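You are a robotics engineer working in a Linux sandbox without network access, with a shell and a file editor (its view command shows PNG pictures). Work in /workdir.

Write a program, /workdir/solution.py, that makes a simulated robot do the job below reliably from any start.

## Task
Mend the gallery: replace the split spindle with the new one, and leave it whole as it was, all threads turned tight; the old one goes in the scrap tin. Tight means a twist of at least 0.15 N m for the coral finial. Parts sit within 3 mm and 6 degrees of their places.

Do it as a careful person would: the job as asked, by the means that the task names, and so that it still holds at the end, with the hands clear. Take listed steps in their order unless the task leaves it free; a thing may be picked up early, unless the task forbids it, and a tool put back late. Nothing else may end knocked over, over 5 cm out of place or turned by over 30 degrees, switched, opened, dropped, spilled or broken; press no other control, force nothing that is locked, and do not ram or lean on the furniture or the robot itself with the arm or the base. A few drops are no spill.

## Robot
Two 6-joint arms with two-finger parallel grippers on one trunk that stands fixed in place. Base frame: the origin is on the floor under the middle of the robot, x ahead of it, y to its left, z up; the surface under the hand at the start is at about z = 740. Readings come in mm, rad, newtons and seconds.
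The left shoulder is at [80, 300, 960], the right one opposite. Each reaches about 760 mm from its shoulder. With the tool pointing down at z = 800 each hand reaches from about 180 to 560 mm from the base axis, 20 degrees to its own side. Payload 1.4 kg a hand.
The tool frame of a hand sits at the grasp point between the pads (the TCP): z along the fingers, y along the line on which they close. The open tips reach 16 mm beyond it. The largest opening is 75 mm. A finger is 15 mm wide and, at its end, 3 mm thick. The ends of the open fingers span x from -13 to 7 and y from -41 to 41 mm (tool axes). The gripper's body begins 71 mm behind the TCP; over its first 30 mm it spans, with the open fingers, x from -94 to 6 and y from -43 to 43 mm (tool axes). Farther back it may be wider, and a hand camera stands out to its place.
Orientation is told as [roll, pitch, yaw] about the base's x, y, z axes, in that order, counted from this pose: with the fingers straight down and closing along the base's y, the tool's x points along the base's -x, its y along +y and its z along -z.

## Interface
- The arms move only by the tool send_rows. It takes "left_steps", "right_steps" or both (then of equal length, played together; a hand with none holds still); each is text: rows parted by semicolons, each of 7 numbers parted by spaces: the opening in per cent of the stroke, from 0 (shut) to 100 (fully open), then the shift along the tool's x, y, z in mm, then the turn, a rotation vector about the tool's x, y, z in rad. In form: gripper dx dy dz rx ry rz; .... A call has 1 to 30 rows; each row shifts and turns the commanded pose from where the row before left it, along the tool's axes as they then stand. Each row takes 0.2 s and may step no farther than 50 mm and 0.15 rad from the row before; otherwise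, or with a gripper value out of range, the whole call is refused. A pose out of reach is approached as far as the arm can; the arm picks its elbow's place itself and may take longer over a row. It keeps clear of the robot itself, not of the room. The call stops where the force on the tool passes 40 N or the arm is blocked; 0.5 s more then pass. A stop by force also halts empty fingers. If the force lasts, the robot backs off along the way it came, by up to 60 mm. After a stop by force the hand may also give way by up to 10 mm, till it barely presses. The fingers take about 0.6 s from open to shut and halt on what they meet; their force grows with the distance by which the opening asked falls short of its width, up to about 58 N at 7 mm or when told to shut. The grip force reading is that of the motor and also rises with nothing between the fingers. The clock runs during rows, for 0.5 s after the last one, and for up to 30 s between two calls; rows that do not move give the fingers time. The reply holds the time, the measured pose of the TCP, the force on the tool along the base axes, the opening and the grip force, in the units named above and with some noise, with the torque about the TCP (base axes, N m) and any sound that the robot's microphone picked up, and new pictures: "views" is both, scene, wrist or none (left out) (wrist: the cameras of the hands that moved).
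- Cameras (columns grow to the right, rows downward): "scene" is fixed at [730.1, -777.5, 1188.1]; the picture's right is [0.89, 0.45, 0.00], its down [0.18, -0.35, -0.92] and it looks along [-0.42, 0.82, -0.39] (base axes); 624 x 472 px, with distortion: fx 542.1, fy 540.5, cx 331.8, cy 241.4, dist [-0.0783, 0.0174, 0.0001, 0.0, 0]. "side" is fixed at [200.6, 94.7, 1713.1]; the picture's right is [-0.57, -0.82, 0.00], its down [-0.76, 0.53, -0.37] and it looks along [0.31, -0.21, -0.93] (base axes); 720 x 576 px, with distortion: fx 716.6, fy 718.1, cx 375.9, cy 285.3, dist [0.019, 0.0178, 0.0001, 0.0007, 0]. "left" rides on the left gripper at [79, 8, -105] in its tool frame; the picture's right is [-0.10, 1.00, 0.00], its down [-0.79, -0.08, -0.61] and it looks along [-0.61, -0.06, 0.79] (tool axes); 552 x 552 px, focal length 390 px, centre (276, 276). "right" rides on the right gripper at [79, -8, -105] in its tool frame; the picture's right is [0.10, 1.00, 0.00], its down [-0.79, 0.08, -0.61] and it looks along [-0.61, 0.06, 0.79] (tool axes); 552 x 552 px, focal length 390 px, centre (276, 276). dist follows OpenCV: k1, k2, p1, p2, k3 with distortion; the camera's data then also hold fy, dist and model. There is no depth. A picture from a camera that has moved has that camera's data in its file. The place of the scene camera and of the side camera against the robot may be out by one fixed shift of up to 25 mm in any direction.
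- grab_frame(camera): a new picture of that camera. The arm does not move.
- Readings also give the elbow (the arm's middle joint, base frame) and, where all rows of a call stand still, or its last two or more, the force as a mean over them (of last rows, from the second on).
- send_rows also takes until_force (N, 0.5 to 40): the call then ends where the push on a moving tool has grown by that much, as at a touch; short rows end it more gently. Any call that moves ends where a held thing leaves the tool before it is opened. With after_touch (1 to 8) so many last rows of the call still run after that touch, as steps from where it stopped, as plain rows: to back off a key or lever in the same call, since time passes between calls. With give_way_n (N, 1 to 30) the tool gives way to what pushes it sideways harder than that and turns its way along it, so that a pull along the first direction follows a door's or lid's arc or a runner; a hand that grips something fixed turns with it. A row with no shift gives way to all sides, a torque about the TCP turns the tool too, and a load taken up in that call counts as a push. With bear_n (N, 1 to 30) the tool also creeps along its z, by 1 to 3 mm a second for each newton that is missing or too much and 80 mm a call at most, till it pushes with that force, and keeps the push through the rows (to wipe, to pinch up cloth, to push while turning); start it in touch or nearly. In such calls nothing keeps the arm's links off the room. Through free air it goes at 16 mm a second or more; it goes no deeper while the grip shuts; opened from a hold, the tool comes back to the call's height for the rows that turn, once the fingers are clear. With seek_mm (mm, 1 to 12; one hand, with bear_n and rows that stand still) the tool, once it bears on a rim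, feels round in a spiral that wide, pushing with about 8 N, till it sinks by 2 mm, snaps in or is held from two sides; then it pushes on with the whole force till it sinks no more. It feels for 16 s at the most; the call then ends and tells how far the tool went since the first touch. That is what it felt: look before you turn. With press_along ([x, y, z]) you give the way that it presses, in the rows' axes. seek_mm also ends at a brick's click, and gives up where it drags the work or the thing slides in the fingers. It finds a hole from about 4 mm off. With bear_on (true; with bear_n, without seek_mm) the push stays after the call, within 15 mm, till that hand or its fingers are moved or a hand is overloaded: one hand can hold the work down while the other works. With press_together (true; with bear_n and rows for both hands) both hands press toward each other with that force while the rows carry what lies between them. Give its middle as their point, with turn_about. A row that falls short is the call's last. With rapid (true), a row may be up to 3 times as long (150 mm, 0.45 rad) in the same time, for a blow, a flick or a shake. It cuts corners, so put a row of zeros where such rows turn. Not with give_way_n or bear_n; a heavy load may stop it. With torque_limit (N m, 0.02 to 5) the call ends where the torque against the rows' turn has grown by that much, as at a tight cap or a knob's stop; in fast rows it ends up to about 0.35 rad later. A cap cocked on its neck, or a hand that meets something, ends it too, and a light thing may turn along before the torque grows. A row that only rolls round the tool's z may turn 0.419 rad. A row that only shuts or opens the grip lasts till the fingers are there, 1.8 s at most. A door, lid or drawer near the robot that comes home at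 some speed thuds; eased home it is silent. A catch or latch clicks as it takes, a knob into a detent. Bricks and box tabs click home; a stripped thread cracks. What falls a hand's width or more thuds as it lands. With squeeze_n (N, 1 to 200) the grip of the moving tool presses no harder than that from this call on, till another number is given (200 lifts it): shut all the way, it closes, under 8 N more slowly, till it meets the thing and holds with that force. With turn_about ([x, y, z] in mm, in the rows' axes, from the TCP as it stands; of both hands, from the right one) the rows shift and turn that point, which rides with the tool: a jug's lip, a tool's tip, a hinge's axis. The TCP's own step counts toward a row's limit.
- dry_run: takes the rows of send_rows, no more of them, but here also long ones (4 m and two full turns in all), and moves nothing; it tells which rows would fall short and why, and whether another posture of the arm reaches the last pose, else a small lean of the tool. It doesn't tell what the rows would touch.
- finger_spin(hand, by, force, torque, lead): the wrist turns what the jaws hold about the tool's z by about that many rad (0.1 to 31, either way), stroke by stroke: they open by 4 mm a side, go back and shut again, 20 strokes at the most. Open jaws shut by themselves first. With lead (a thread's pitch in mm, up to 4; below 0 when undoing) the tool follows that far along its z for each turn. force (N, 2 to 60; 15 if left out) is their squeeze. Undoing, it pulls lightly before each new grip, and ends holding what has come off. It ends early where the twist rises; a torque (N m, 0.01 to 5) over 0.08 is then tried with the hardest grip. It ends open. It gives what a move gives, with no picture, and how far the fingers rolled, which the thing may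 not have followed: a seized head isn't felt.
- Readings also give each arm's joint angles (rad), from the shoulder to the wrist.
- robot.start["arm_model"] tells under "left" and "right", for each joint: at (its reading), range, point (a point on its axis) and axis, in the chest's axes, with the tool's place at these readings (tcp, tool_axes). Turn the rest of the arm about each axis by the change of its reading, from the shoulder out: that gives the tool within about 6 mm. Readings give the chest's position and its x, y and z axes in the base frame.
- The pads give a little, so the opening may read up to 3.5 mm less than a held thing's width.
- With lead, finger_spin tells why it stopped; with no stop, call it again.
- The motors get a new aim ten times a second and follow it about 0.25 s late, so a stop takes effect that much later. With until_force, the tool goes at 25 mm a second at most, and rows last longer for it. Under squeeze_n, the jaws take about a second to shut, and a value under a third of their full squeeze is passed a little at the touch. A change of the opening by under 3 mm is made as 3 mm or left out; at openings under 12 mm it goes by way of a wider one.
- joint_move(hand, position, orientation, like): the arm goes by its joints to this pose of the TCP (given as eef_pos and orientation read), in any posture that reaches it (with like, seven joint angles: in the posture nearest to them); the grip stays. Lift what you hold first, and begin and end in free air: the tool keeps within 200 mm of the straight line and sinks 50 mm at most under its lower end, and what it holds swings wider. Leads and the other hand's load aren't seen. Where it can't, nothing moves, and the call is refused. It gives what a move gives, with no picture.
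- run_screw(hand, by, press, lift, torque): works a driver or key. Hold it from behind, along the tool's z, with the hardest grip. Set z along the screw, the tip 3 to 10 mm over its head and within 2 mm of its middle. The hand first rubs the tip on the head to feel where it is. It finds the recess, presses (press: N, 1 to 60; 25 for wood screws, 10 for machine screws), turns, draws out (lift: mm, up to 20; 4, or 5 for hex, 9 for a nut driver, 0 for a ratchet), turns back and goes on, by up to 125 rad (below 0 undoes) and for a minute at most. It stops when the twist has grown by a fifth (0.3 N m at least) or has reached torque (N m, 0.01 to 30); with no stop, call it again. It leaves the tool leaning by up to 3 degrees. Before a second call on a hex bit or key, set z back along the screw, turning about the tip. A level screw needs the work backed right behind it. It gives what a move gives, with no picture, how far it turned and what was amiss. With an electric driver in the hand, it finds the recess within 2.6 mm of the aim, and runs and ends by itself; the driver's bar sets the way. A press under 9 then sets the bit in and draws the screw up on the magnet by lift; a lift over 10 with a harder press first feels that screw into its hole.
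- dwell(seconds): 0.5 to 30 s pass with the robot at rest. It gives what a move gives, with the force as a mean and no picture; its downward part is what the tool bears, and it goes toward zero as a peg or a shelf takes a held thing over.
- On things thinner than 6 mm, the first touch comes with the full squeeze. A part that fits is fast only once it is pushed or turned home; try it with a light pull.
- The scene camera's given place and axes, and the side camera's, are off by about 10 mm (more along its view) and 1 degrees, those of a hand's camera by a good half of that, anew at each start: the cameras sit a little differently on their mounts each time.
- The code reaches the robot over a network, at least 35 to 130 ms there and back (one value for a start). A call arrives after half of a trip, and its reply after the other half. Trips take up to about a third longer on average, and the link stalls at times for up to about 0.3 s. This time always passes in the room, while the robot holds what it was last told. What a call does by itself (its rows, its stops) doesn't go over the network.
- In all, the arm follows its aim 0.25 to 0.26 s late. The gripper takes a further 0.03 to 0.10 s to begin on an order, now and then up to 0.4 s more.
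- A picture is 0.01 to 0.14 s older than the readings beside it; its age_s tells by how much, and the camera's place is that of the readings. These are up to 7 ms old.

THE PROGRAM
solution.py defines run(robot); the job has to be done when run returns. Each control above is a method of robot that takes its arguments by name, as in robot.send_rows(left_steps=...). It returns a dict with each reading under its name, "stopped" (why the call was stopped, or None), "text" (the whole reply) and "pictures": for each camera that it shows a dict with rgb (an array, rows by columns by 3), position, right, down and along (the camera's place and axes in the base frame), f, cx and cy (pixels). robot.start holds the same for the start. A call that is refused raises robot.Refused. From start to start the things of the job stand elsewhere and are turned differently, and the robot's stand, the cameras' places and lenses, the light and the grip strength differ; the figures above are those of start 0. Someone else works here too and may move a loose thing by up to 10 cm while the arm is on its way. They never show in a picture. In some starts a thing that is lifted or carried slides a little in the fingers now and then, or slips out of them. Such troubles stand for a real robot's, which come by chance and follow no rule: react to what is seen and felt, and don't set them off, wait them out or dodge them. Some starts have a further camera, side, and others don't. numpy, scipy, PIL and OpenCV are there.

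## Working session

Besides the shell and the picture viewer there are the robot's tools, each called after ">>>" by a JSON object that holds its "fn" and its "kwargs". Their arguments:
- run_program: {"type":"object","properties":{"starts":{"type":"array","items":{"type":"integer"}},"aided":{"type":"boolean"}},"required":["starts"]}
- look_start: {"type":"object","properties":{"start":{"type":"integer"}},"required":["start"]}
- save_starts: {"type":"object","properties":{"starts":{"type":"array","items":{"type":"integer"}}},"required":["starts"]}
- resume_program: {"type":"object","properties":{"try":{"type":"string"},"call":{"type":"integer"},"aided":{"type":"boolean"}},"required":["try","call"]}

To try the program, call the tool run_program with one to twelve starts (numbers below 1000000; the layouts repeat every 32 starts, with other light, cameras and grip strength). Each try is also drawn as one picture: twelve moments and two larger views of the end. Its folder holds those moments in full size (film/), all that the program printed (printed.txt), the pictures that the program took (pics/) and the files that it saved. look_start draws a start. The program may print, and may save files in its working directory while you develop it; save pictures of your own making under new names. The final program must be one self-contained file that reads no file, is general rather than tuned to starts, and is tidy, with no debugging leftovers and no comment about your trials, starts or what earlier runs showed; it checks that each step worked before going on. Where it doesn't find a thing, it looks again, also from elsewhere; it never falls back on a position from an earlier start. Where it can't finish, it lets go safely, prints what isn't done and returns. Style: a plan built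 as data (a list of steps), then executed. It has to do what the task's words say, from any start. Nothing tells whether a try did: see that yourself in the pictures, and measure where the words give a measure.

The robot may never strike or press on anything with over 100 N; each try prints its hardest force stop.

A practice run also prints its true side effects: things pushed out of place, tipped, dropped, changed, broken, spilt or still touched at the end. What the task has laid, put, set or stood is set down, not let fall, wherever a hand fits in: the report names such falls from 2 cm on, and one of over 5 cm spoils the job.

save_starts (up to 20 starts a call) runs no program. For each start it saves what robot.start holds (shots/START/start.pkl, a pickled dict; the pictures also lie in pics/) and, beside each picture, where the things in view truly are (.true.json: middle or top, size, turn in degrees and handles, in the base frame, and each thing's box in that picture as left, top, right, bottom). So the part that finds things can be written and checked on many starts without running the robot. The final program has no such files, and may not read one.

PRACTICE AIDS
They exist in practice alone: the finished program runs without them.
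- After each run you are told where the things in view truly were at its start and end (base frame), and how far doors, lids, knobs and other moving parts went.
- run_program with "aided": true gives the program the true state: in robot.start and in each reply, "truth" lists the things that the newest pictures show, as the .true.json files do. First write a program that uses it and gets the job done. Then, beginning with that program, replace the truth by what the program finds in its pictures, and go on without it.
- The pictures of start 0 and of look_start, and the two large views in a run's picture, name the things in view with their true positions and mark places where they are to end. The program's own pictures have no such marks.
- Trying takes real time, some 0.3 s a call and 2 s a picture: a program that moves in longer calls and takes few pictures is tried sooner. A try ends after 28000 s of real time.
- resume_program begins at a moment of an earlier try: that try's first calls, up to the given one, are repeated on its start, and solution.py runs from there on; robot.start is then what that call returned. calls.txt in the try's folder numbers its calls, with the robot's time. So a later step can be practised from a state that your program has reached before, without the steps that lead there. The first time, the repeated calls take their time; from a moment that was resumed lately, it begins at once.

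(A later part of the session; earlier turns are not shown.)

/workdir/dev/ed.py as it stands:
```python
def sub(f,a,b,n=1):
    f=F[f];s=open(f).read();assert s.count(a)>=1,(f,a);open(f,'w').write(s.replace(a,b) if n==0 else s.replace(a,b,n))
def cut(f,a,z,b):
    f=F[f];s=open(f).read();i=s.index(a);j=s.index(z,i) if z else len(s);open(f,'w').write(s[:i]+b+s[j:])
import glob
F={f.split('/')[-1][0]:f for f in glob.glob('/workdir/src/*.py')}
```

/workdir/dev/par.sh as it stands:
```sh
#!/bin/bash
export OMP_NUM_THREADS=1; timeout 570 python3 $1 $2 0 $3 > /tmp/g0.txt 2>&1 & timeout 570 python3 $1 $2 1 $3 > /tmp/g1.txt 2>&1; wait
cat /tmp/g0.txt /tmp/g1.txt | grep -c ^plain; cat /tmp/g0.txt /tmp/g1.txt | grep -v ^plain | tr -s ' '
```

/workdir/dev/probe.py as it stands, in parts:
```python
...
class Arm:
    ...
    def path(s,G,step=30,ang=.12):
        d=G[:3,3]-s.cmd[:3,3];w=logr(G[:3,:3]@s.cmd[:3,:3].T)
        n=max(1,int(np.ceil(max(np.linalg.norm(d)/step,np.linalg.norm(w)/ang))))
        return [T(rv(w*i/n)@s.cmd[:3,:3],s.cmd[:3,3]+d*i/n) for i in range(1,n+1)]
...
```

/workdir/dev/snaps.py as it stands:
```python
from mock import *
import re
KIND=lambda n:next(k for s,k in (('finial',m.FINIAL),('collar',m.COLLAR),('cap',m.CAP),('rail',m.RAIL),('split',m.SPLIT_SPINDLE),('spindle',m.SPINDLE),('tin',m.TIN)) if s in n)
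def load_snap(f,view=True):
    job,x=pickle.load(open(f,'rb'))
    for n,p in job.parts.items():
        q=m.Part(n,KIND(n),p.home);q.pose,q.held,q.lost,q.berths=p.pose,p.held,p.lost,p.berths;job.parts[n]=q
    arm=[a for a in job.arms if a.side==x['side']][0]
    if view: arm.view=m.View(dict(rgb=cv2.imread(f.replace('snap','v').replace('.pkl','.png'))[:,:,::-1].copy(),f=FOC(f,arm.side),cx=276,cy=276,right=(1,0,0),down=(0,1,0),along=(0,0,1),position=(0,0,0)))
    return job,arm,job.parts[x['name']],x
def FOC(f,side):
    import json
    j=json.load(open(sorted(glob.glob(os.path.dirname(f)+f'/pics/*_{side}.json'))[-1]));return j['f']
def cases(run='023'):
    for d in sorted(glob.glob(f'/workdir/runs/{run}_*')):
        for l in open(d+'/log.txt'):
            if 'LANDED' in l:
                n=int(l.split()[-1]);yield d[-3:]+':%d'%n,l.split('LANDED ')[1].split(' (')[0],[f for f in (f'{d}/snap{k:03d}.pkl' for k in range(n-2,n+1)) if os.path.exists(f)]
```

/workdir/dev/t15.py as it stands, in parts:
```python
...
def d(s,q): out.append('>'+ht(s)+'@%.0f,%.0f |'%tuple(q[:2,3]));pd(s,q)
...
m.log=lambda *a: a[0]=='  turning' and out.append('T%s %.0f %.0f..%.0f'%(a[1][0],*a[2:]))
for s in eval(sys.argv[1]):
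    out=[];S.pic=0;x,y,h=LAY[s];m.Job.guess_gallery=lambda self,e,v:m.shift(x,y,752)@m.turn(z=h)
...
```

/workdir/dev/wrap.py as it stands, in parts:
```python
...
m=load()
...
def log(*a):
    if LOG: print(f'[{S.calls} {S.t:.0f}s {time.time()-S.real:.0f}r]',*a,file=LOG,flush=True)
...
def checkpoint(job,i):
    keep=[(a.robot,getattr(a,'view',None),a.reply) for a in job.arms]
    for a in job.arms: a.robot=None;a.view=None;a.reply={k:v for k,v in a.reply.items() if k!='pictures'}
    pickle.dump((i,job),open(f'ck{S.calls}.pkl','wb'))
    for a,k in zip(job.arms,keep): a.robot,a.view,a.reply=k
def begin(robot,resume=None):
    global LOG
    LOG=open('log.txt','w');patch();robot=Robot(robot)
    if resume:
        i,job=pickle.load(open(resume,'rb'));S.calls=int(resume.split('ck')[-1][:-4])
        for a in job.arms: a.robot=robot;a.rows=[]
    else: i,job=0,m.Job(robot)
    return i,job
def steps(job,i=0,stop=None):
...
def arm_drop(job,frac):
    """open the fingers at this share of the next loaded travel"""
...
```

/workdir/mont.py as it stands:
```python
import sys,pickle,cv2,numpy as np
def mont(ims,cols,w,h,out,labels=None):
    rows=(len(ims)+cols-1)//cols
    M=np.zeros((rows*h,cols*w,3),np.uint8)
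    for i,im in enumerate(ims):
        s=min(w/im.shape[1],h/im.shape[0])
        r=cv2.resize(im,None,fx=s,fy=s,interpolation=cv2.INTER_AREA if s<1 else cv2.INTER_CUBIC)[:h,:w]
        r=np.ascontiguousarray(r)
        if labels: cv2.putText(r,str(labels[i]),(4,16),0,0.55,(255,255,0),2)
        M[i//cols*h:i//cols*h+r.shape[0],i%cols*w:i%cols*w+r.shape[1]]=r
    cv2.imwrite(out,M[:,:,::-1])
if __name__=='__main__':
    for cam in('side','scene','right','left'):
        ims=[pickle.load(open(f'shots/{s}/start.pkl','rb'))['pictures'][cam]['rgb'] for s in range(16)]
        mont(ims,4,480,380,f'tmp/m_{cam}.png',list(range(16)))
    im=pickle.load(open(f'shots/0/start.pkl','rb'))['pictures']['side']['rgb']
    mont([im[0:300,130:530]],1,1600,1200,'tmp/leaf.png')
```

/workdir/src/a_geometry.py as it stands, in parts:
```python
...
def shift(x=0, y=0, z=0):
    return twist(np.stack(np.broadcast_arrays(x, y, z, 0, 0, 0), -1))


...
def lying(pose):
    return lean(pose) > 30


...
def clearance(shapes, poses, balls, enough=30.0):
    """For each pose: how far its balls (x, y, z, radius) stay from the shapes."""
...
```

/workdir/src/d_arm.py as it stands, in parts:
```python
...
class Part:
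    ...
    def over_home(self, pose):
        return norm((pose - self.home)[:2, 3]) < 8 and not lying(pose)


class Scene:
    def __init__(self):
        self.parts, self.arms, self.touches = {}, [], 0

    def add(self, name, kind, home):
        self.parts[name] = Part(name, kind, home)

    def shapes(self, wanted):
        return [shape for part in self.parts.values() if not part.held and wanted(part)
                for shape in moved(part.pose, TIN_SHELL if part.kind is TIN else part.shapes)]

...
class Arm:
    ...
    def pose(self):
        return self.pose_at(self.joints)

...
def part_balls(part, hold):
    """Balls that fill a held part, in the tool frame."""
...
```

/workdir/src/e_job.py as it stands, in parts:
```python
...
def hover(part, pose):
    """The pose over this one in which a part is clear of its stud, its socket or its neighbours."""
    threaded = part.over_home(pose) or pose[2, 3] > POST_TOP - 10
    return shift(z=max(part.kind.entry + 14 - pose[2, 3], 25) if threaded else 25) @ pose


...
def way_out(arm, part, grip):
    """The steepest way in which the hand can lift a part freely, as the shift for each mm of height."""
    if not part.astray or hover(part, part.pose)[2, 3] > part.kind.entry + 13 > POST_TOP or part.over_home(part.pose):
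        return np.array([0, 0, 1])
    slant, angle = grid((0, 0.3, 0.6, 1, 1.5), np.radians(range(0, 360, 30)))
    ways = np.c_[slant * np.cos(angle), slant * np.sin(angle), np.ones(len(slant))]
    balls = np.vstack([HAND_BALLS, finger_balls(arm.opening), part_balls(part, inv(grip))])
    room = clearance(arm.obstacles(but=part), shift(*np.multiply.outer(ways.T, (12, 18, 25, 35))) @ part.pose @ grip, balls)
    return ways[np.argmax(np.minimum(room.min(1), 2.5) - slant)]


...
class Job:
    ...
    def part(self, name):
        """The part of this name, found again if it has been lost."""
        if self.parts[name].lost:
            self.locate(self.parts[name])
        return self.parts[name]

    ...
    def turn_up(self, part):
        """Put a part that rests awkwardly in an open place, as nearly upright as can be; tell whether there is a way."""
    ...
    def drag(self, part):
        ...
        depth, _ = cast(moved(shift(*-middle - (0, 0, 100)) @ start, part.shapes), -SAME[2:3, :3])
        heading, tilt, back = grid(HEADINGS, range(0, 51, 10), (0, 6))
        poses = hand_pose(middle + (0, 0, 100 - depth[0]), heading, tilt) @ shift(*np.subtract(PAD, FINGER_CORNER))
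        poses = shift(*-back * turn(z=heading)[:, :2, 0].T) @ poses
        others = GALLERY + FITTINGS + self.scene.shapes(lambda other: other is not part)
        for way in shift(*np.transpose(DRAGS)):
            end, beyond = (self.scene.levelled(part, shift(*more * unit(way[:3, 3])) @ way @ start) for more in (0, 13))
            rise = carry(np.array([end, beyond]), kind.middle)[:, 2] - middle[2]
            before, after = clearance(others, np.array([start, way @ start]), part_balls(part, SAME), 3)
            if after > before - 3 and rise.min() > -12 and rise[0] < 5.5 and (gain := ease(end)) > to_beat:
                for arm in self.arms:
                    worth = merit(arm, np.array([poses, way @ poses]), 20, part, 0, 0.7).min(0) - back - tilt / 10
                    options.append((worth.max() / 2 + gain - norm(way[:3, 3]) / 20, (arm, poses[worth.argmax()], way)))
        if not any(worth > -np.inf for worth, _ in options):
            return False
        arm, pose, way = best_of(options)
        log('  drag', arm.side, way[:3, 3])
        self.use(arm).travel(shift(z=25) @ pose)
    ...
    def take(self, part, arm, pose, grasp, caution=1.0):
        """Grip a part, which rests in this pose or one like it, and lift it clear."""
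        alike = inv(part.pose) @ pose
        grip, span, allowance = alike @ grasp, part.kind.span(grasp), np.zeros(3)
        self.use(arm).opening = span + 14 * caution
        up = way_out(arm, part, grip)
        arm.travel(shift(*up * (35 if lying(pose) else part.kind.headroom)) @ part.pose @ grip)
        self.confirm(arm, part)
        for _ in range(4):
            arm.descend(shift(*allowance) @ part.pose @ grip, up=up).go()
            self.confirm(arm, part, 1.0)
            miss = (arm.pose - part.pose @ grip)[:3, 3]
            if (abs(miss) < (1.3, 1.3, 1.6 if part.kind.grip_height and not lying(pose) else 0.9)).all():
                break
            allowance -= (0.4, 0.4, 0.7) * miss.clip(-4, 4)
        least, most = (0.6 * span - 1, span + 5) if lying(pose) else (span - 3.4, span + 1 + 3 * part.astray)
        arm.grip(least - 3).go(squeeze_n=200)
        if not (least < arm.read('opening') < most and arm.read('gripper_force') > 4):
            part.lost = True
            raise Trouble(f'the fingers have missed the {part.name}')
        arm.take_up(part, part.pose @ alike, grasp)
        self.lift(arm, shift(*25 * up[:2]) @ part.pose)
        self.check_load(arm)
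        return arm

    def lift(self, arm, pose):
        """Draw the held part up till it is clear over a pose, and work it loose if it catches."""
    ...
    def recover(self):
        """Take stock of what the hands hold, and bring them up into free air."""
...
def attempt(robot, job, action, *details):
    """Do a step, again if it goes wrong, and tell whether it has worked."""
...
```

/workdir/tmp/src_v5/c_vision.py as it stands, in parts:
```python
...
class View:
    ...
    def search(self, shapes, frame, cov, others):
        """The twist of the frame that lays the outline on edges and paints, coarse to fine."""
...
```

```bash
cd /workdir/dev; cat > /tmp/e1.py <<'EOF'
from ed import *
sub('e','''            before, after = clearance(others, np.array([start, way @ start]), part_balls(part, SAME), 3)
            if after > before - 3 and''','''            room = clearance(others, np.linspace(start, way @ start, 9), part_balls(part, SAME), 3)
            if room.min() > room[0] - 3 and''')
EOF
PYTHONPATH=. python3 /tmp/e1.py; sed "s/^for s in eval/go=m.Arm.go\ndef g(s,**k):\n    go(s,**k)\n    if m.norm((s.pose-s.pose_at(s.aim))[:3,3])>1: print(traceback.extract_stack()[-2].name,s.joints,s.aim,s.read('joint angles'))\nm.Arm.go=g\nfor s in eval/" t15.py > tt.py; OMP_NUM_THREADS=1 python3 tt.py "[1]" 0 | cut -c1-250
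```

```text
find_gallery [-0.57 -0.28  1.78  1.48  1.03 -1.25] [-0.56 -0.28  1.77  1.48  1.04 -1.25] [-0.    0.47  0.    1.63  1.04  1.57 -0.  ]
find_gallery [-0.57 -0.28  1.78  1.48  1.03 -1.25] [-0.56 -0.28  1.77  1.48  1.04 -1.25] [ 0.    0.47  0.    1.63  1.04  1.58 -0.  ]
survey [-0.57 -0.28  1.78  1.48  1.03 -1.25] [-0.56 -0.28  1.77  1.48  1.04 -1.25] [ 0.    0.47  0.    1.63  1.04  1.58 -0.  ]
travel [0.49 0.19 1.46 1.36 1.81 1.06] [0.49 0.18 1.47 1.37 1.8  1.06] [ 0.    0.47  0.    1.63  1.04  1.58 -0.  ]
travel [-0.57 -0.28  1.78  1.48  1.03 -1.25] [-0.56 -0.28  1.77  1.48  1.04 -1.25] [ 0.    0.47  0.    1.63  1.04  1.58 -0.  ]
survey [-0.57 -0.28  1.78  1.48  1.03 -1.25] [-0.56 -0.28  1.77  1.48  1.04 -1.25] [-0.    0.47  0.    1.63  1.04  1.57 -0.  ]
travel [ 0.47  0.17  1.48  1.32  1.38 -0.86] [ 0.47  0.16  1.49  1.32  1.37 -0.86] [-0.    0.47  0.    1.63  1.04  1.57 -0.  ]
travel [-0.57 -0.28  1.78  1.48  1.03 -1.25] [-0.56 -0.28  1.77  1.48  1.04 -1.25] [-0.    0.47  0.    1.63  1.04  1.57 -0.  ]
travel [0.36 0.27 1.67 1.03 1.7  0.62] [0.36 0.26 1.67 1.04 1.69 0.61] [ 0.    0.47  0.    1.63  1.04  1.58 -0.  ]
travel [0.72 0.67 1.13 0.83 1.97 0.62] [0.72 0.67 1.14 0.83 1.97 0.62] [ 0.    0.47  0.    1.63  1.04  1.58 -0.  ]
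travel [ 0.47  0.54  1.32  0.75  1.57 -0.  ] [ 0.47  0.55  1.32  0.76  1.57 -0.  ] [ 0.    0.47  0.    1.63  1.04  1.58 -0.  ]
reach [ 0.37  0.87  0.87  1.28  1.06 -1.33] [ 0.37  0.87  0.88  1.27  1.06 -1.32] [ 0.    0.47  0.    1.63  1.04  1.58 -0.  ]
unscrew [0.57 0.87 0.87 1.28 2.09 1.33] [0.57 0.87 0.88 1.27 2.08 1.32] [ 0.    0.47  0.    1.63  1.04  1.58 -0.  ]
reach [ 0.37  0.87  0.87  1.28  1.06 -1.33] [ 0.37  0.87  0.88  1.27  1.06 -1.32] [ 0.    0.47  0.    1.63  1.04  1.58 -0.  ]
unscrew [0.57 0.87 0.87 1.28 2.09 1.32] [0.57 0.87 0.88 1.28 2.08 1.32] [ 0.    0.47  0.    1.63  1.04  1.58 -0.  ]
reach [ 0.37  0.87  0.87  1.28  1.06 -1.33] [ 0.37  0.87  0.88  1.28  1.06 -1.32] [ 0.    0.47  0.    1.63  1.04  1.58 -0.  ]
unscrew [0.57 0.87 0.87 1.28 2.09 1.32] [0.57 0.87 0.87 1.28 2.08 1.32] [ 0.    0.47  0.    1.63  1.04  1.58 -0.  ]
reach [ 0.37  0.87  0.87  1.28  1.06 -1.33] [ 0.37  0.87  0.87  1.28  1.06 -1.32] [ 0.    0.47  0.    1.63  1.04  1.58 -0.  ]
unscrew [0.57 0.87 0.86 1.28 2.09 1.33] [0.57 0.87 0.87 1.28 2.08 1.32] [ 0.    0.47  0.    1.63  1.04  1.58 -0.  ]
reach [ 0.37  0.87  0.87  1.28  1.06 -1.33] [ 0.37  0.87  0.87  1.28  1.06 -1.32] [ 0.    0.47  0.    1.63  1.04  1.58 -0.  ]
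unscrew [0.57 0.87 0.86 1.29 2.09 1.33] [0.57 0.87 0.87 1.28 2.08 1.32] [ 0.    0.47  0.    1.63  1.04  1.58 -0.  ]
reach [ 0.37  0.87  0.86  1.29  1.06 -1.33] [ 0.37  0.87  0.87  1.28  1.06 -1.32] [ 0.    0.47  0.    1.63  1.04  1.58 -0.  ]
unscrew [0.57 0.87 0.86 1.29 2.09 1.33] [0.57 0.87 0.87 1.28 2.08 1.32] [ 0.    0.47  0.    1.63  1.04  1.58 -0.  ]
reach [ 0.37  0.87  0.86  1.29  1.06 -1.33] [ 0.37  0.87  0.87  1.28  1.06 -1.32] [ 0.    0.47  0.    1.63  1.04  1.58 -0.  ]
unscrew [0.57 0.87 0.86 1.29 2.09 1.33] [0.57 0.87 0.87 1.28 2.08 1.32] [ 0.    0.47  0.    1.63  1.04  1.58 -0.  ]
reach [ 0.37  0.87  0.86  1.29  1.06 -1.33] [ 0.37  0.87  0.87  1.28  1.06 -1.32] [ 0.    0.47  0.    1.63  1.04  1.58 -0.  ]
unscrew [0.57 0.87 0.86 1.29 2.09 1.33] [0.57 0.87 0.86 1.29 2.08 1.32] [ 0.    0.47  0.    1.63  1.04  1.58 -0.  ]
reach [ 0.37  0.87  0.86  1.29  1.06 -1.33] [ 0.37  0.87  0.86  1.29  1.06 -1.32] [ 0.    0.47  0.    1.63  1.04  1.58 -0.  ]
unscrew [0.57 0.88 0.85 1.29 2.09 1.33] [0.57 0.87 0.86 1.29 2.08 1.32] [ 0.    0.47  0.    1.63  1.04  1.58 -0.  ]
reach [ 0.37  0.87  0.86  1.29  1.06 -1.33] [ 0.37  0.87  0.86  1.29  1.06 -1.32] [ 0.    0.47  0.    1.63  1.04  1.58 -0.  ]
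unscrew [0.57 0.88 0.85 1.3  2.09 1.33] [0.57 0.87 0.86 1.29 2.08 1.32] [ 0.    0.47  0.    1.63  1.04  1.58 -0.  ]
reach [ 0.37  0.88  0.85  1.3   1.06 -1.33] [ 0.37  0.87  0.86  1.29  1.06 -1.32] [ 0.    0.47  0.    1.63  1.04  1.58 -0.  ]
unscrew [0.57 0.88 0.85 1.3  2.09 1.33] [0.57 0.87 0.86 1.29 2.08 1.32] [ 0.    0.47  0.    1.63  1.04  1.58 -0.  ]
reach [ 0.37  0.87  0.85  1.3   1.06 -1.33] [ 0.37  0.87  0.86  1.29  1.06 -1.32] [ 0.    0.47  0.    1.63  1.04  1.58 -0.  ]
unscrew [0.57 0.88 0.85 1.3  2.09 1.33] [0.57 0.87 0.86 1.29 2.08 1.32] [ 0.    0.47  0.    1.63  1.04  1.58 -0.  ]
reach [ 0.37  0.87  0.85  1.3   1.06 -1.33] [ 0.37  0.87  0.86  1.29  1.06 -1.32] [ 0.    0.47  0.    1.63  1.04  1.58 -0.  ]
unscrew [0.57 0.88 0.85 1.3  2.09 1.33] [0.57 0.87 0.85 1.29 2.08 1.32] [ 0.    0.47  0.    1.63  1.04  1.58 -0.  ]
reach [ 0.37  0.87  0.85  1.3   1.06 -1.33] [ 0.37  0.87  0.85  1.29  1.06 -1.32] [ 0.    0.47  0.    1.63  1.04  1.58 -0.  ]
unscrew [0.57 0.87 0.85 1.3  2.09 1.33] [0.57 0.87 0.85 1.3  2.08 1.32] [ 0.    0.47  0.    1.63  1.04  1.58 -0.  ]
unscrew [0.57 0.89 0.77 1.37 2.09 1.33] [0.57 0.89 0.77 1.37 2.09 1.33] [ 0.    0.47  0.    1.63  1.04  1.58 -0.  ]
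travel [ 0.76  0.82  1.41  0.37  1.55 -0.03] [ 0.76  0.83  1.41  0.38  1.56 -0.02] [ 0.    0.47  0.    1.63  1.04  1.58 -0.  ]
set_down [ 0.75  0.89  1.44  0.29  1.55 -0.03] [ 0.76  0.88  1.43  0.3   1.56 -0.02] [ 0.    0.47  0.    1.63  1.04  1.58 -0.  ]
let_go [ 0.75  0.82  1.4   0.4   1.55 -0.03] [ 0.75  0.83  1.41  0.39  1.55 -0.03] [ 0.    0.47  0.    1.63  1.04  1.58 -0.  ]
travel [ 0.46  0.56  1.4   0.68  1.54 -0.06] [ 0.46  0.55  1.39  0.67  1.54 -0.05] [ 0.    0.47  0.    1.63  1.04  1.58 -0.  ]
take [ 0.46  0.58  1.48  0.57  1.54 -0.06] [ 0.46  0.57  1.47  0.57  1.54 -0.05] [ 0.    0.47  0.    1.63  1.04  1.58 -0.  ]
take [ 0.46  0.58  1.47  0.58  1.54 -0.06] [ 0.47  0.57  1.46  0.58  1.54 -0.05] [ 0.    0.47  0.    1.63  1.04  1.58 -0.  ]
take [ 0.46  0.58  1.46  0.58  1.54 -0.06] [ 0.47  0.57  1.46  0.59  1.54 -0.05] [ 0.    0.47  0.    1.63  1.04  1.58 -0.  ]
take [ 0.46  0.58  1.46  0.58  1.54 -0.06] [ 0.47  0.57  1.46  0.59  1.54 -0.05] [ 0.    0.47  0.    1.63  1.04  1.58 -0.  ]
lift [ 0.43  0.58  1.34  0.74  1.4  -0.31] [ 0.44  0.57  1.34  0.73  1.4  -0.31] [ 0.    0.47  0.    1.63  1.04  1.58 -0.  ]
travel [0.66 0.9  1.32 0.44 1.77 0.36] [0.67 0.89 1.32 0.44 1.77 0.36] [ 0.    0.47  0.    1.63  1.04  1.58 -0.  ]
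set_down [0.66 0.95 1.35 0.36 1.76 0.35] [0.67 0.95 1.35 0.37 1.77 0.36] [ 0.    0.47  0.    1.63  1.04  1.58 -0.  ]
let_go [0.66 0.89 1.32 0.45 1.76 0.35] [0.66 0.9  1.33 0.44 1.76 0.35] [ 0.    0.47  0.    1.63  1.04  1.58 -0.  ]
reach [ 0.29 -0.09  2.2   1.04  1.57 -1.61] [ 0.28 -0.08  2.19  1.04  1.57 -1.6 ] [ 0.    0.47  0.    1.63  1.04  1.58 -0.  ]
unscrew [-0.07 -0.09  2.19  1.04  1.57  1.61] [-0.07 -0.08  2.19  1.04  1.57  1.6 ] [ 0.    0.47  0.    1.63  1.04  1.58 -0.  ]
reach [ 0.29 -0.09  2.19  1.04  1.57 -1.61] [ 0.28 -0.08  2.19  1.04  1.57 -1.6 ] [ 0.    0.47  0.    1.63  1.04  1.58 -0.  ]
unscrew [-0.07 -0.09  2.19  1.05  1.57  1.61] [-0.07 -0.09  2.19  1.04  1.57  1.6 ] [ 0.    0.47  0.    1.63  1.04  1.58 -0.  ]
reach [ 0.29 -0.09  2.19  1.04  1.57 -1.61] [ 0.28 -0.09  2.19  1.04  1.57 -1.6 ] [ 0.    0.47  0.    1.63  1.04  1.58 -0.  ]
reach [ 0.28 -0.08  2.19  1.03  1.57 -1.61] [ 0.28 -0.09  2.19  1.04  1.57 -1.6 ] [ 0.    0.47  0.    1.63  1.04  1.58 -0.  ]
reach [ 0.28 -0.08  2.19  1.03  1.57 -1.61] [ 0.28 -0.09  2.19  1.04  1.57 -1.6 ] [ 0.    0.47  0.    1.63  1.04  1.58 -0.  ]
reach [ 0.28 -0.08  2.19  1.03  1.57 -1.61] [ 0.28 -0.09  2.19  1.04  1.57 -1.6 ] [ 0.    0.47  0.    1.63  1.04  1.58 -0.  ]
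unscrew [-0.07 -0.09  2.19  1.05  1.57  1.61] [-0.07 -0.09  2.18  1.04  1.57  1.6 ] [ 0.    0.47  0.    1.63  1.04  1.58 -0.  ]
reach [ 0.29 -0.09  2.19  1.05  1.57 -1.61] [ 0.28 -0.09  2.18  1.04  1.57 -1.6 ] [ 0.    0.47  0.    1.63  1.04  1.58 -0.  ]
reach [ 0.28 -0.08  2.19  1.04  1.57 -1.61] [ 0.28 -0.09  2.18  1.04  1.57 -1.6 ] [ 0.    0.47  0.    1.63  1.04  1.58 -0.  ]
reach [ 0.28 -0.08  2.19  1.04  1.57 -1.61] [ 0.28 -0.09  2.18  1.04  1.57 -1.6 ] [ 0.    0.47  0.    1.63  1.04  1.58 -0.  ]
reach [ 0.28 -0.08  2.19  1.04  1.57 -1.61] [ 0.28 -0.09  2.18  1.04  1.57 -1.6 ] [ 0.    0.47  0.    1.63  1.04  1.58 -0.  ]
unscrew [-0.07 -0.09  2.19  1.05  1.57  1.61] [-0.07 -0.09  2.18  1.05  1.57  1.6 ] [ 0.    0.47  0.    1.63  1.04  1.58 -0.  ]
reach [ 0.29 -0.09  2.19  1.05  1.57 -1.61] [ 0.28 -0.09  2.18  1.05  1.57 -1.6 ] [ 0.    0.47  0.    1.63  1.04  1.58 -0.  ]
reach [ 0.28 -0.08  2.19  1.04  1.57 -1.61] [ 0.28 -0.09  2.18  1.05  1.57 -1.6 ] [ 0.    0.47  0.    1.63  1.04  1.58 -0.  ]
reach [ 0.28 -0.08  2.19  1.04  1.57 -1.61] [ 0.28 -0.09  2.18  1.05  1.57 -1.6 ] [ 0.    0.47  0.    1.63  1.04  1.58 -0.  ]
reach [ 0.28 -0.08  2.19  1.04  1.57 -1.61] [ 0.28 -0.09  2.18  1.05  1.57 -1.6 ] [ 0.    0.47  0.    1.63  1.04  1.58 -0.  ]
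unscrew [-0.07 -0.09  2.19  1.05  1.57  1.61] [-0.07 -0.09  2.18  1.05  1.57  1.6 ] [ 0.    0.47  0.    1.63  1.04  1.58 -0.  ]
reach [ 0.29 -0.09  2.19  1.05  1.57 -1.61] [ 0.28 -0.09  2.18  1.05  1.57 -1.6 ] [ 0.    0.47  0.    1.63  1.04  1.58 -0.  ]
reach [ 0.28 -0.08  2.19  1.04  1.57 -1.61] [ 0.28 -0.09  2.18  1.05  1.57 -1.6 ] [ 0.    0.47  0.    1.63  1.04  1.58 -0.  ]
reach [ 0.28 -0.08  2.19  1.04  1.57 -1.61] [ 0.28 -0.09  2.18  1.05  1.57 -1.6 ] [ 0.    0.47  0.    1.63  1.04  1.58 -0.  ]
reach [ 0.28 -0.08  2.19  1.04  1.57 -1.61] [ 0.28 -0.09  2.18  1.05  1.57 -1.6 ] [ 0.    0.47  0.    1.63  1.04  1.58 -0.  ]
unscrew [-0.07 -0.09  2.19  1.06  1.57  1.61] [-0.07 -0.09  2.18  1.05  1.57  1.6 ] [ 0.    0.47  0.    1.63  1.04  1.58 -0.  ]
reach [ 0.29 -0.1   2.19  1.05  1.57 -1.61] [ 0.28 -0.09  2.18  1.05  1.57 -1.6 ] [ 0.    0.47  0.    1.63  1.04  1.58 -0.  ]
reach [ 0.28 -0.08  2.19  1.04  1.57 -1.61] [ 0.28 -0.09  2.18  1.05  1.57 -1.6 ] [ 0.    0.47  0.    1.63  1.04  1.58 -0.  ]
reach [ 0.28 -0.08  2.19  1.04  1.57 -1.61] [ 0.28 -0.09  2.18  1.05  1.57 -1.6 ] [ 0.    0.47  0.    1.63  1.04  1.58 -0.  ]
reach [ 0.28 -0.08  2.19  1.04  1.57 -1.61] [ 0.28 -0.09  2.18  1.05  1.57 -1.6 ] [ 0.    0.47  0.    1.63  1.04  1.58 -0.  ]
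unscrew [-0.07 -0.1   2.18  1.06  1.57  1.61] [-0.07 -0.09  2.18  1.05  1.57  1.6 ] [ 0.    0.47  0.    1.63  1.04  1.58 -0.  ]
reach [ 0.29 -0.1   2.18  1.06  1.57 -1.61] [ 0.28 -0.09  2.18  1.05  1.57 -1.6 ] [ 0.    0.47  0.    1.63  1.04  1.58 -0.  ]
reach [ 0.28 -0.08  2.18  1.05  1.57 -1.61] [ 0.28 -0.09  2.18  1.05  1.57 -1.6 ] [ 0.    0.47  0.    1.63  1.04  1.58 -0.  ]
reach [ 0.28 -0.08  2.18  1.05  1.57 -1.61] [ 0.28 -0.09  2.18  1.05  1.57 -1.6 ] [ 0.    0.47  0.    1.63  1.04  1.58 -0.  ]
reach [ 0.28 -0.08  2.18  1.05  1.57 -1.61] [ 0.28 -0.09  2.18  1.05  1.57 -1.6 ] [ 0.    0.47  0.    1.63  1.04  1.58 -0.  ]
unscrew [-0.07 -0.1   2.18  1.06  1.57  1.61] [-0.07 -0.09  2.18  1.05  1.57  1.6 ] [ 0.    0.47  0.    1.63  1.04  1.58 -0.  ]
reach [ 0.29 -0.1   2.18  1.06  1.57 -1.61] [ 0.28 -0.09  2.18  1.05  1.57 -1.6 ] [ 0.    0.47  0.    1.63  1.04  1.58 -0.  ]
reach [ 0.28 -0.08  2.18  1.05  1.57 -1.61] [ 0.28 -0.09  2.18  1.05  1.57 -1.6 ] [ 0.    0.47  0.    1.63  1.04  1.58 -0.  ]
reach [ 0.28 -0.08  2.18  1.05  1.57 -1.61] [ 0.28 -0.09  2.18  1.05  1.57 -1.6 ] [ 0.    0.47  0.    1.63  1.04  1.58 -0.  ]
reach [ 0.28 -0.08  2.18  1.05  1.57 -1.61] [ 0.28 -0.09  2.18  1.05  1.57 -1.6 ] [ 0.    0.47  0.    1.63  1.04  1.58 -0.  ]
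unscrew [-0.07 -0.1   2.18  1.06  1.57  1.61] [-0.07 -0.09  2.17  1.06  1.57  1.6 ] [ 0.    0.47  0.    1.63  1.04  1.58 -0.  ]
reach [ 0.29 -0.1   2.18  1.06  1.57 -1.61] [ 0.28 -0.09  2.17  1.06  1.57 -1.6 ] [ 0.    0.47  0.    1.63  1.04  1.58 -0.  ]
reach [ 0.28 -0.08  2.18  1.05  1.57 -1.61] [ 0.28 -0.09  2.17  1.06  1.57 -1.6 ] [ 0.    0.47  0.    1.63  1.04  1.58 -0.  ]
reach [ 0.28 -0.08  2.18  1.05  1.57 -1.61] [ 0.28 -0.09  2.17  1.06  1.57 -1.6 ] [ 0.    0.47  0.    1.63  1.04  1.58 -0.  ]
reach [ 0.28 -0.08  2.18  1.05  1.57 -1.61] [ 0.28 -0.09  2.17  1.06  1.57 -1.6 ] [ 0.    0.47  0.    1.63  1.04  1.58 -0.  ]
unscrew [-0.07 -0.1   2.18  1.06  1.57  1.61] [-0.07 -0.09  2.17  1.06  1.57  1.6 ] [ 0.    0.47  0.    1.63  1.04  1.58 -0.  ]
unscrew [-0.08 -0.12  2.13  1.13  1.56  1.61] [-0.07 -0.11  2.13  1.12  1.57  1.61] [ 0.    0.47  0.    1.63  1.04  1.58 -0.  ]
travel [ 0.62  0.19  2.2   0.76  1.58 -0.96] [ 0.61  0.18  2.2   0.77  1.57 -0.96] [ 0.    0.47  0.    1.63  1.04  1.58 -0.  ]
set_down [ 0.61  0.25  2.25  0.64  1.57 -0.96] [ 0.61  0.25  2.25  0.65  1.57 -0.96] [ 0.    0.47  0.    1.63  1.04  1.58 -0.  ]
let_go [ 0.61  0.16  2.19  0.79  1.56 -0.97] [ 0.61  0.17  2.19  0.79  1.57 -0.96] [ 0.    0.47  0.    1.63  1.04  1.58 -0.  ]
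travel [0.09 0.1  1.97 1.07 1.57 0.09] [0.09 0.1  1.97 1.08 1.57 0.09] [ 0.    0.47  0.    1.63  1.04  1.58 -0.  ]
take [0.09 0.14 2.05 0.96 1.57 0.09] [0.09 0.13 2.05 0.96 1.57 0.09] [ 0.    0.47  0.    1.63  1.04  1.58 -0.  ]
take [0.09 0.13 2.05 0.97 1.57 0.09] [0.09 0.13 2.04 0.97 1.57 0.09] [ 0.    0.47  0.    1.63  1.04  1.58 -0.  ]
take [0.09 0.13 2.05 0.97 1.57 0.09] [0.09 0.13 2.04 0.97 1.57 0.09] [ 0.    0.47  0.    1.63  1.04  1.58 -0.  ]
lift [ 0.21  0.06  1.99  1.09  1.58 -0.58] [ 0.21  0.07  1.99  1.09  1.58 -0.58] [ 0.    0.47  0.    1.63  1.04  1.58 -0.  ]
travel [ 0.69  0.8   1.3   1.04  1.58 -0.89] [ 0.68  0.8   1.31  1.04  1.58 -0.89] [ 0.    0.47  0.    1.63  1.04  1.58 -0.  ]
set_down [ 0.68  0.84  1.36  0.95  1.57 -0.89] [ 0.68  0.84  1.35  0.96  1.58 -0.89] [ 0.    0.47  0.    1.63  1.04  1.58 -0.  ]
let_go [ 0.68  0.79  1.31  1.05  1.57 -0.9 ] [ 0.68  0.8   1.31  1.04  1.57 -0.89] [ 0.    0.47  0.    1.63  1.04  1.58 -0.  ]
take [ 0.38  0.49  1.63  0.96  1.53 -0.41] [ 0.38  0.48  1.62  0.96  1.54 -0.4 ] [ 0.    0.47  0.    1.63  1.04  1.58 -0.  ]
take [ 0.38  0.49  1.62  0.97  1.53 -0.41] [ 0.38  0.48  1.61  0.97  1.54 -0.4 ] [ 0.    0.47  0.    1.63  1.04  1.58 -0.  ]
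take [ 0.38  0.49  1.62  0.97  1.53 -0.41] [ 0.38  0.48  1.61  0.97  1.54 -0.4 ] [ 0.    0.47  0.    1.63  1.04  1.58 -0.  ]
lift [ 0.38  0.44  1.5   1.11  1.54 -0.41] [ 0.38  0.45  1.51  1.11  1.54 -0.4 ] [ 0.    0.47  0.    1.63  1.04  1.58 -0.  ]
travel [ 0.78  0.52  1.94  0.61  1.58 -0.  ] [ 0.78  0.51  1.94  0.61  1.57 -0.01] [ 0.    0.47  0.    1.63  1.04  1.58 -0.  ]
set_down [ 0.77  0.59  1.97  0.51  1.56 -0.02] [ 0.78  0.58  1.96  0.51  1.57 -0.01] [ 0.    0.47  0.    1.63  1.04  1.58 -0.  ]
let_go [ 0.77  0.52  1.94  0.6   1.56 -0.02] [ 0.77  0.53  1.95  0.59  1.56 -0.02] [ 0.    0.47  0.    1.63  1.04  1.58 -0.  ]
travel [ 0.38  0.47  1.57  1.01  1.53 -0.41] [ 0.38  0.47  1.58  1.01  1.54 -0.4 ] [ 0.    0.47  0.    1.63  1.04  1.58 -0.  ]
take [ 0.38  0.5   1.64  0.93  1.53 -0.41] [ 0.38  0.49  1.64  0.93  1.54 -0.4 ] [ 0.    0.47  0.    1.63  1.04  1.58 -0.  ]
take [ 0.38  0.49  1.63  0.94  1.53 -0.41] [ 0.38  0.49  1.63  0.94  1.54 -0.4 ] [ 0.    0.47  0.    1.63  1.04  1.58 -0.  ]
take [ 0.38  0.49  1.63  0.94  1.53 -0.41] [ 0.38  0.49  1.63  0.94  1.54 -0.4 ] [ 0.    0.47  0.    1.63  1.04  1.58 -0.  ]
lift [ 0.38  0.44  1.48  1.14  1.54 -0.41] [ 0.38  0.45  1.49  1.13  1.54 -0.4 ] [ 0.    0.47  0.    1.63  1.04  1.58 -0.  ]
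travel [ 0.78  0.49  1.92  0.66  1.58 -0.01] [ 0.78  0.48  1.92  0.66  1.57 -0.01] [ 0.    0.47  0.    1.63  1.04  1.58 -0.  ]
set_down [ 0.77  0.55  1.96  0.56  1.56 -0.01] [ 0.78  0.54  1.95  0.57  1.57 -0.01] [ 0.    0.47  0.    1.63  1.04  1.58 -0.  ]
let_go [ 0.77  0.49  1.92  0.65  1.56 -0.02] [ 0.77  0.5   1.93  0.64  1.56 -0.01] [ 0.    0.47  0.    1.63  1.04  1.58 -0.  ]
travel [-0.51 -0.14  2.34  0.94  1.57 -0.51] [-0.51 -0.13  2.33  0.94  1.57 -0.51] [ 0.    0.47  0.    1.63  1.04  1.58 -0.  ]
travel [0.44 0.14 2.05 0.75 2.06 1.18] [0.43 0.13 2.06 0.75 2.06 1.17] [ 0.    0.47  0.    1.63  1.04  1.58 -0.  ]
take [0.43 0.26 2.19 0.5  2.05 1.17] [0.43 0.25 2.19 0.51 2.06 1.17] [ 0.    0.47  0.    1.63  1.04  1.58 -0.  ]
take [0.43 0.26 2.19 0.51 2.05 1.17] [0.43 0.25 2.18 0.52 2.06 1.17] [ 0.    0.47  0.    1.63  1.04  1.58 -0.  ]
take [0.43 0.26 2.18 0.52 2.05 1.17] [0.43 0.25 2.18 0.52 2.06 1.17] [ 0.    0.47  0.    1.63  1.04  1.58 -0.  ]
take [0.43 0.26 2.18 0.52 2.05 1.17] [0.43 0.25 2.18 0.52 2.06 1.17] [ 0.    0.47  0.    1.63  1.04  1.58 -0.  ]
travel [-0.33  0.25  2.34  0.87  1.77 -0.55] [-0.32  0.24  2.33  0.86  1.76 -0.56] [ 0.    0.47  0.    1.63  1.04  1.58 -0.  ]
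lay_down [-0.33  0.38  2.38  0.69  1.77 -0.55] [-0.32  0.37  2.37  0.7   1.76 -0.56] [ 0.    0.47  0.    1.63  1.04  1.58 -0.  ]
lay_down [-0.3   0.45  2.34  0.64  1.75 -0.53] [-0.3   0.44  2.35  0.65  1.76 -0.54] [ 0.    0.47  0.    1.63  1.04  1.58 -0.  ]
lay_down [-0.3   0.25  2.28  0.9   1.75 -0.53] [-0.3   0.25  2.28  0.9   1.75 -0.53] [ 0.    0.47  0.    1.63  1.04  1.58 -0.  ]
travel [-0.56 -0.28  1.77  1.48  1.03 -1.25] [-0.56 -0.28  1.77  1.48  1.04 -1.25] [ 0.    0.47  0.    1.63  1.04  1.58 -0.  ]
travel [ 0.44  0.8   1.35  0.24  1.33 -0.25] [ 0.43  0.79  1.35  0.25  1.32 -0.25] [-0.    0.47  0.    1.63  1.04  1.57 -0.  ]
take [ 0.43  0.9   1.43  0.07  1.32 -0.26] [ 0.43  0.89  1.43  0.07  1.32 -0.25] [-0.    0.47  0.    1.63  1.04  1.57 -0.  ]
take [ 0.43  0.89  1.42  0.08  1.32 -0.26] [ 0.44  0.89  1.42  0.08  1.33 -0.25] [-0.    0.47  0.    1.63  1.04  1.57 -0.  ]
take [ 0.43  0.89  1.42  0.08  1.32 -0.26] [ 0.44  0.89  1.41  0.09  1.33 -0.25] [-0.    0.47  0.    1.63  1.04  1.57 -0.  ]
take [ 0.43  0.89  1.42  0.08  1.32 -0.26] [ 0.44  0.89  1.41  0.09  1.33 -0.25] [-0.    0.47  0.    1.63  1.04  1.57 -0.  ]
   REACH 2 ['put_on', 'fetch', 'take', 'lift']
lift [0.65 1.54 0.44 1.54 2.35 1.37] [0.64 1.54 0.44 1.54 2.34 1.37] [-0.    0.47  0.    1.63  1.04  1.57 -0.  ]
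   REACH 2 ['put_on', 'fetch', 'take', 'lift']
   REACH 2 ['put_on', 'fetch', 'take', 'lift']
lift [0.64 1.55 0.44 1.54 2.34 1.37] [0.64 1.55 0.44 1.54 2.34 1.37] [-0.    0.47  0.    1.63  1.04  1.57 -0.  ]
  TROUBLE put_on ['new spindle'] the new spindle is stuck ['<module>', 'put_on', 'fetch', 'take', 'lift']
1 (402, 175, -45) sim 476 pics 92 cpu 17
```

```bash
cd /workdir/dev; cat > /tmp/e1.py <<'EOF'
from ed import *
sub('e',"self.lift(arm, shift(*25 * up[:2]) @ part.pose)","self.lift(arm, shift(*25 * up[:2]) @ part.pose @ alike)")
sub('e','''    threaded = part.over_home(pose) or pose[2, 3] > POST_TOP - 10
    return shift(z=max(part.kind.entry + 14 - pose[2, 3], 25) if threaded else 25) @ pose''','''    return shift(z=max(part.kind.entry + 14 - pose[2, 3], 25) if part.threaded(pose) else 25) @ pose''')
sub('e',"hover(part, part.pose)[2, 3] > part.kind.entry + 13 > POST_TOP or part.over_home(part.pose)","part.threaded(part.pose)")
sub('d','''

class Scene:''','''
    def threaded(self, pose):
        """Whether it may sit on a stud or in a socket."""
        return self.over_home(pose) or not lying(pose) and (pose[2, 3] > POST_TOP - 10 or not self.kind.stands_alone)


class Scene:''')
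EOF
PYTHONPATH=. python3 /tmp/e1.py; export OMP_NUM_THREADS=1; (python3 t15.py "[0,23,2,19,8]" 0 & python3 t15.py "[13,3,6,7,1,4]" 0; wait) 2>&1 | cut -c1-200 | tail -20
cat > drops2.py <<'EOF'
import sys,re
sys.path.insert(0,'/workdir/dev')
from wrap import *
@guard
def run(robot):
    i,job=begin(robot);robot=job.arms[0].robot
    n=int(re.search(r'start(\d+)',os.getcwd()).group(1));rng=np.random.default_rng(2000+n)
    steps(job,0,3)
    chosen={int(rng.choice([3,5])),int(rng.choice([4,6])),int(rng.choice([7,8])),10,11}
    for k in range(3,12):
        S.drop=None
        if k in chosen:
            if k in(4,6) and rng.random()<.6:
                log('===== flip');keep=m.COLLAR.releases;m.COLLAR.releases=((125,110,140),)
                try: job.turn_up(job.parts[m.PLAN[k][1]])
                except m.Trouble as e: log('TROUBLE flip',e);job.recover()
                m.COLLAR.releases=keep
            else: arm_drop(job,rng.uniform(.15,.7))
        a,*d=m.PLAN[k];checkpoint(job,k);log('=====',k,a,d[:1])
        if not m.attempt(robot,job,a,*d):
            log('GIVE UP');print('GAVE UP at',k)
            for st in m.WAY_OUT: m.attempt(robot,job,*st)
            if k in (7,8) and job.parts[d[0]].pose[2,3]>80: break
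    log('===== end')
EOF
cp drops2.py ../solution.py
```

```text
0 (508, -160, -90) sim 898 pics 192 cpu 41
23 (508, -210, -90) sim 876 pics 192 cpu 36
2 (458, -160, -90) sim 831 pics 182 cpu 37
19 (458, -210, -90) sim 813 pics 179 cpu 34
8 (458, -110, -90) sim 832 pics 181 cpu 31
13 (458, -60, -90) sim 817 pics 179 cpu 45
3 (408, -10, -90) sim 809 pics 180 cpu 45
6 (408, -60, -90) sim 804 pics 174 cpu 37
7 (408, -110, -90) sim 941 pics 204 cpu 38
1 (402, 175, -45) sim 872 pics 194 cpu 30
4 (437, 140, -45) sim 1011 pics 217 cpu 38
```

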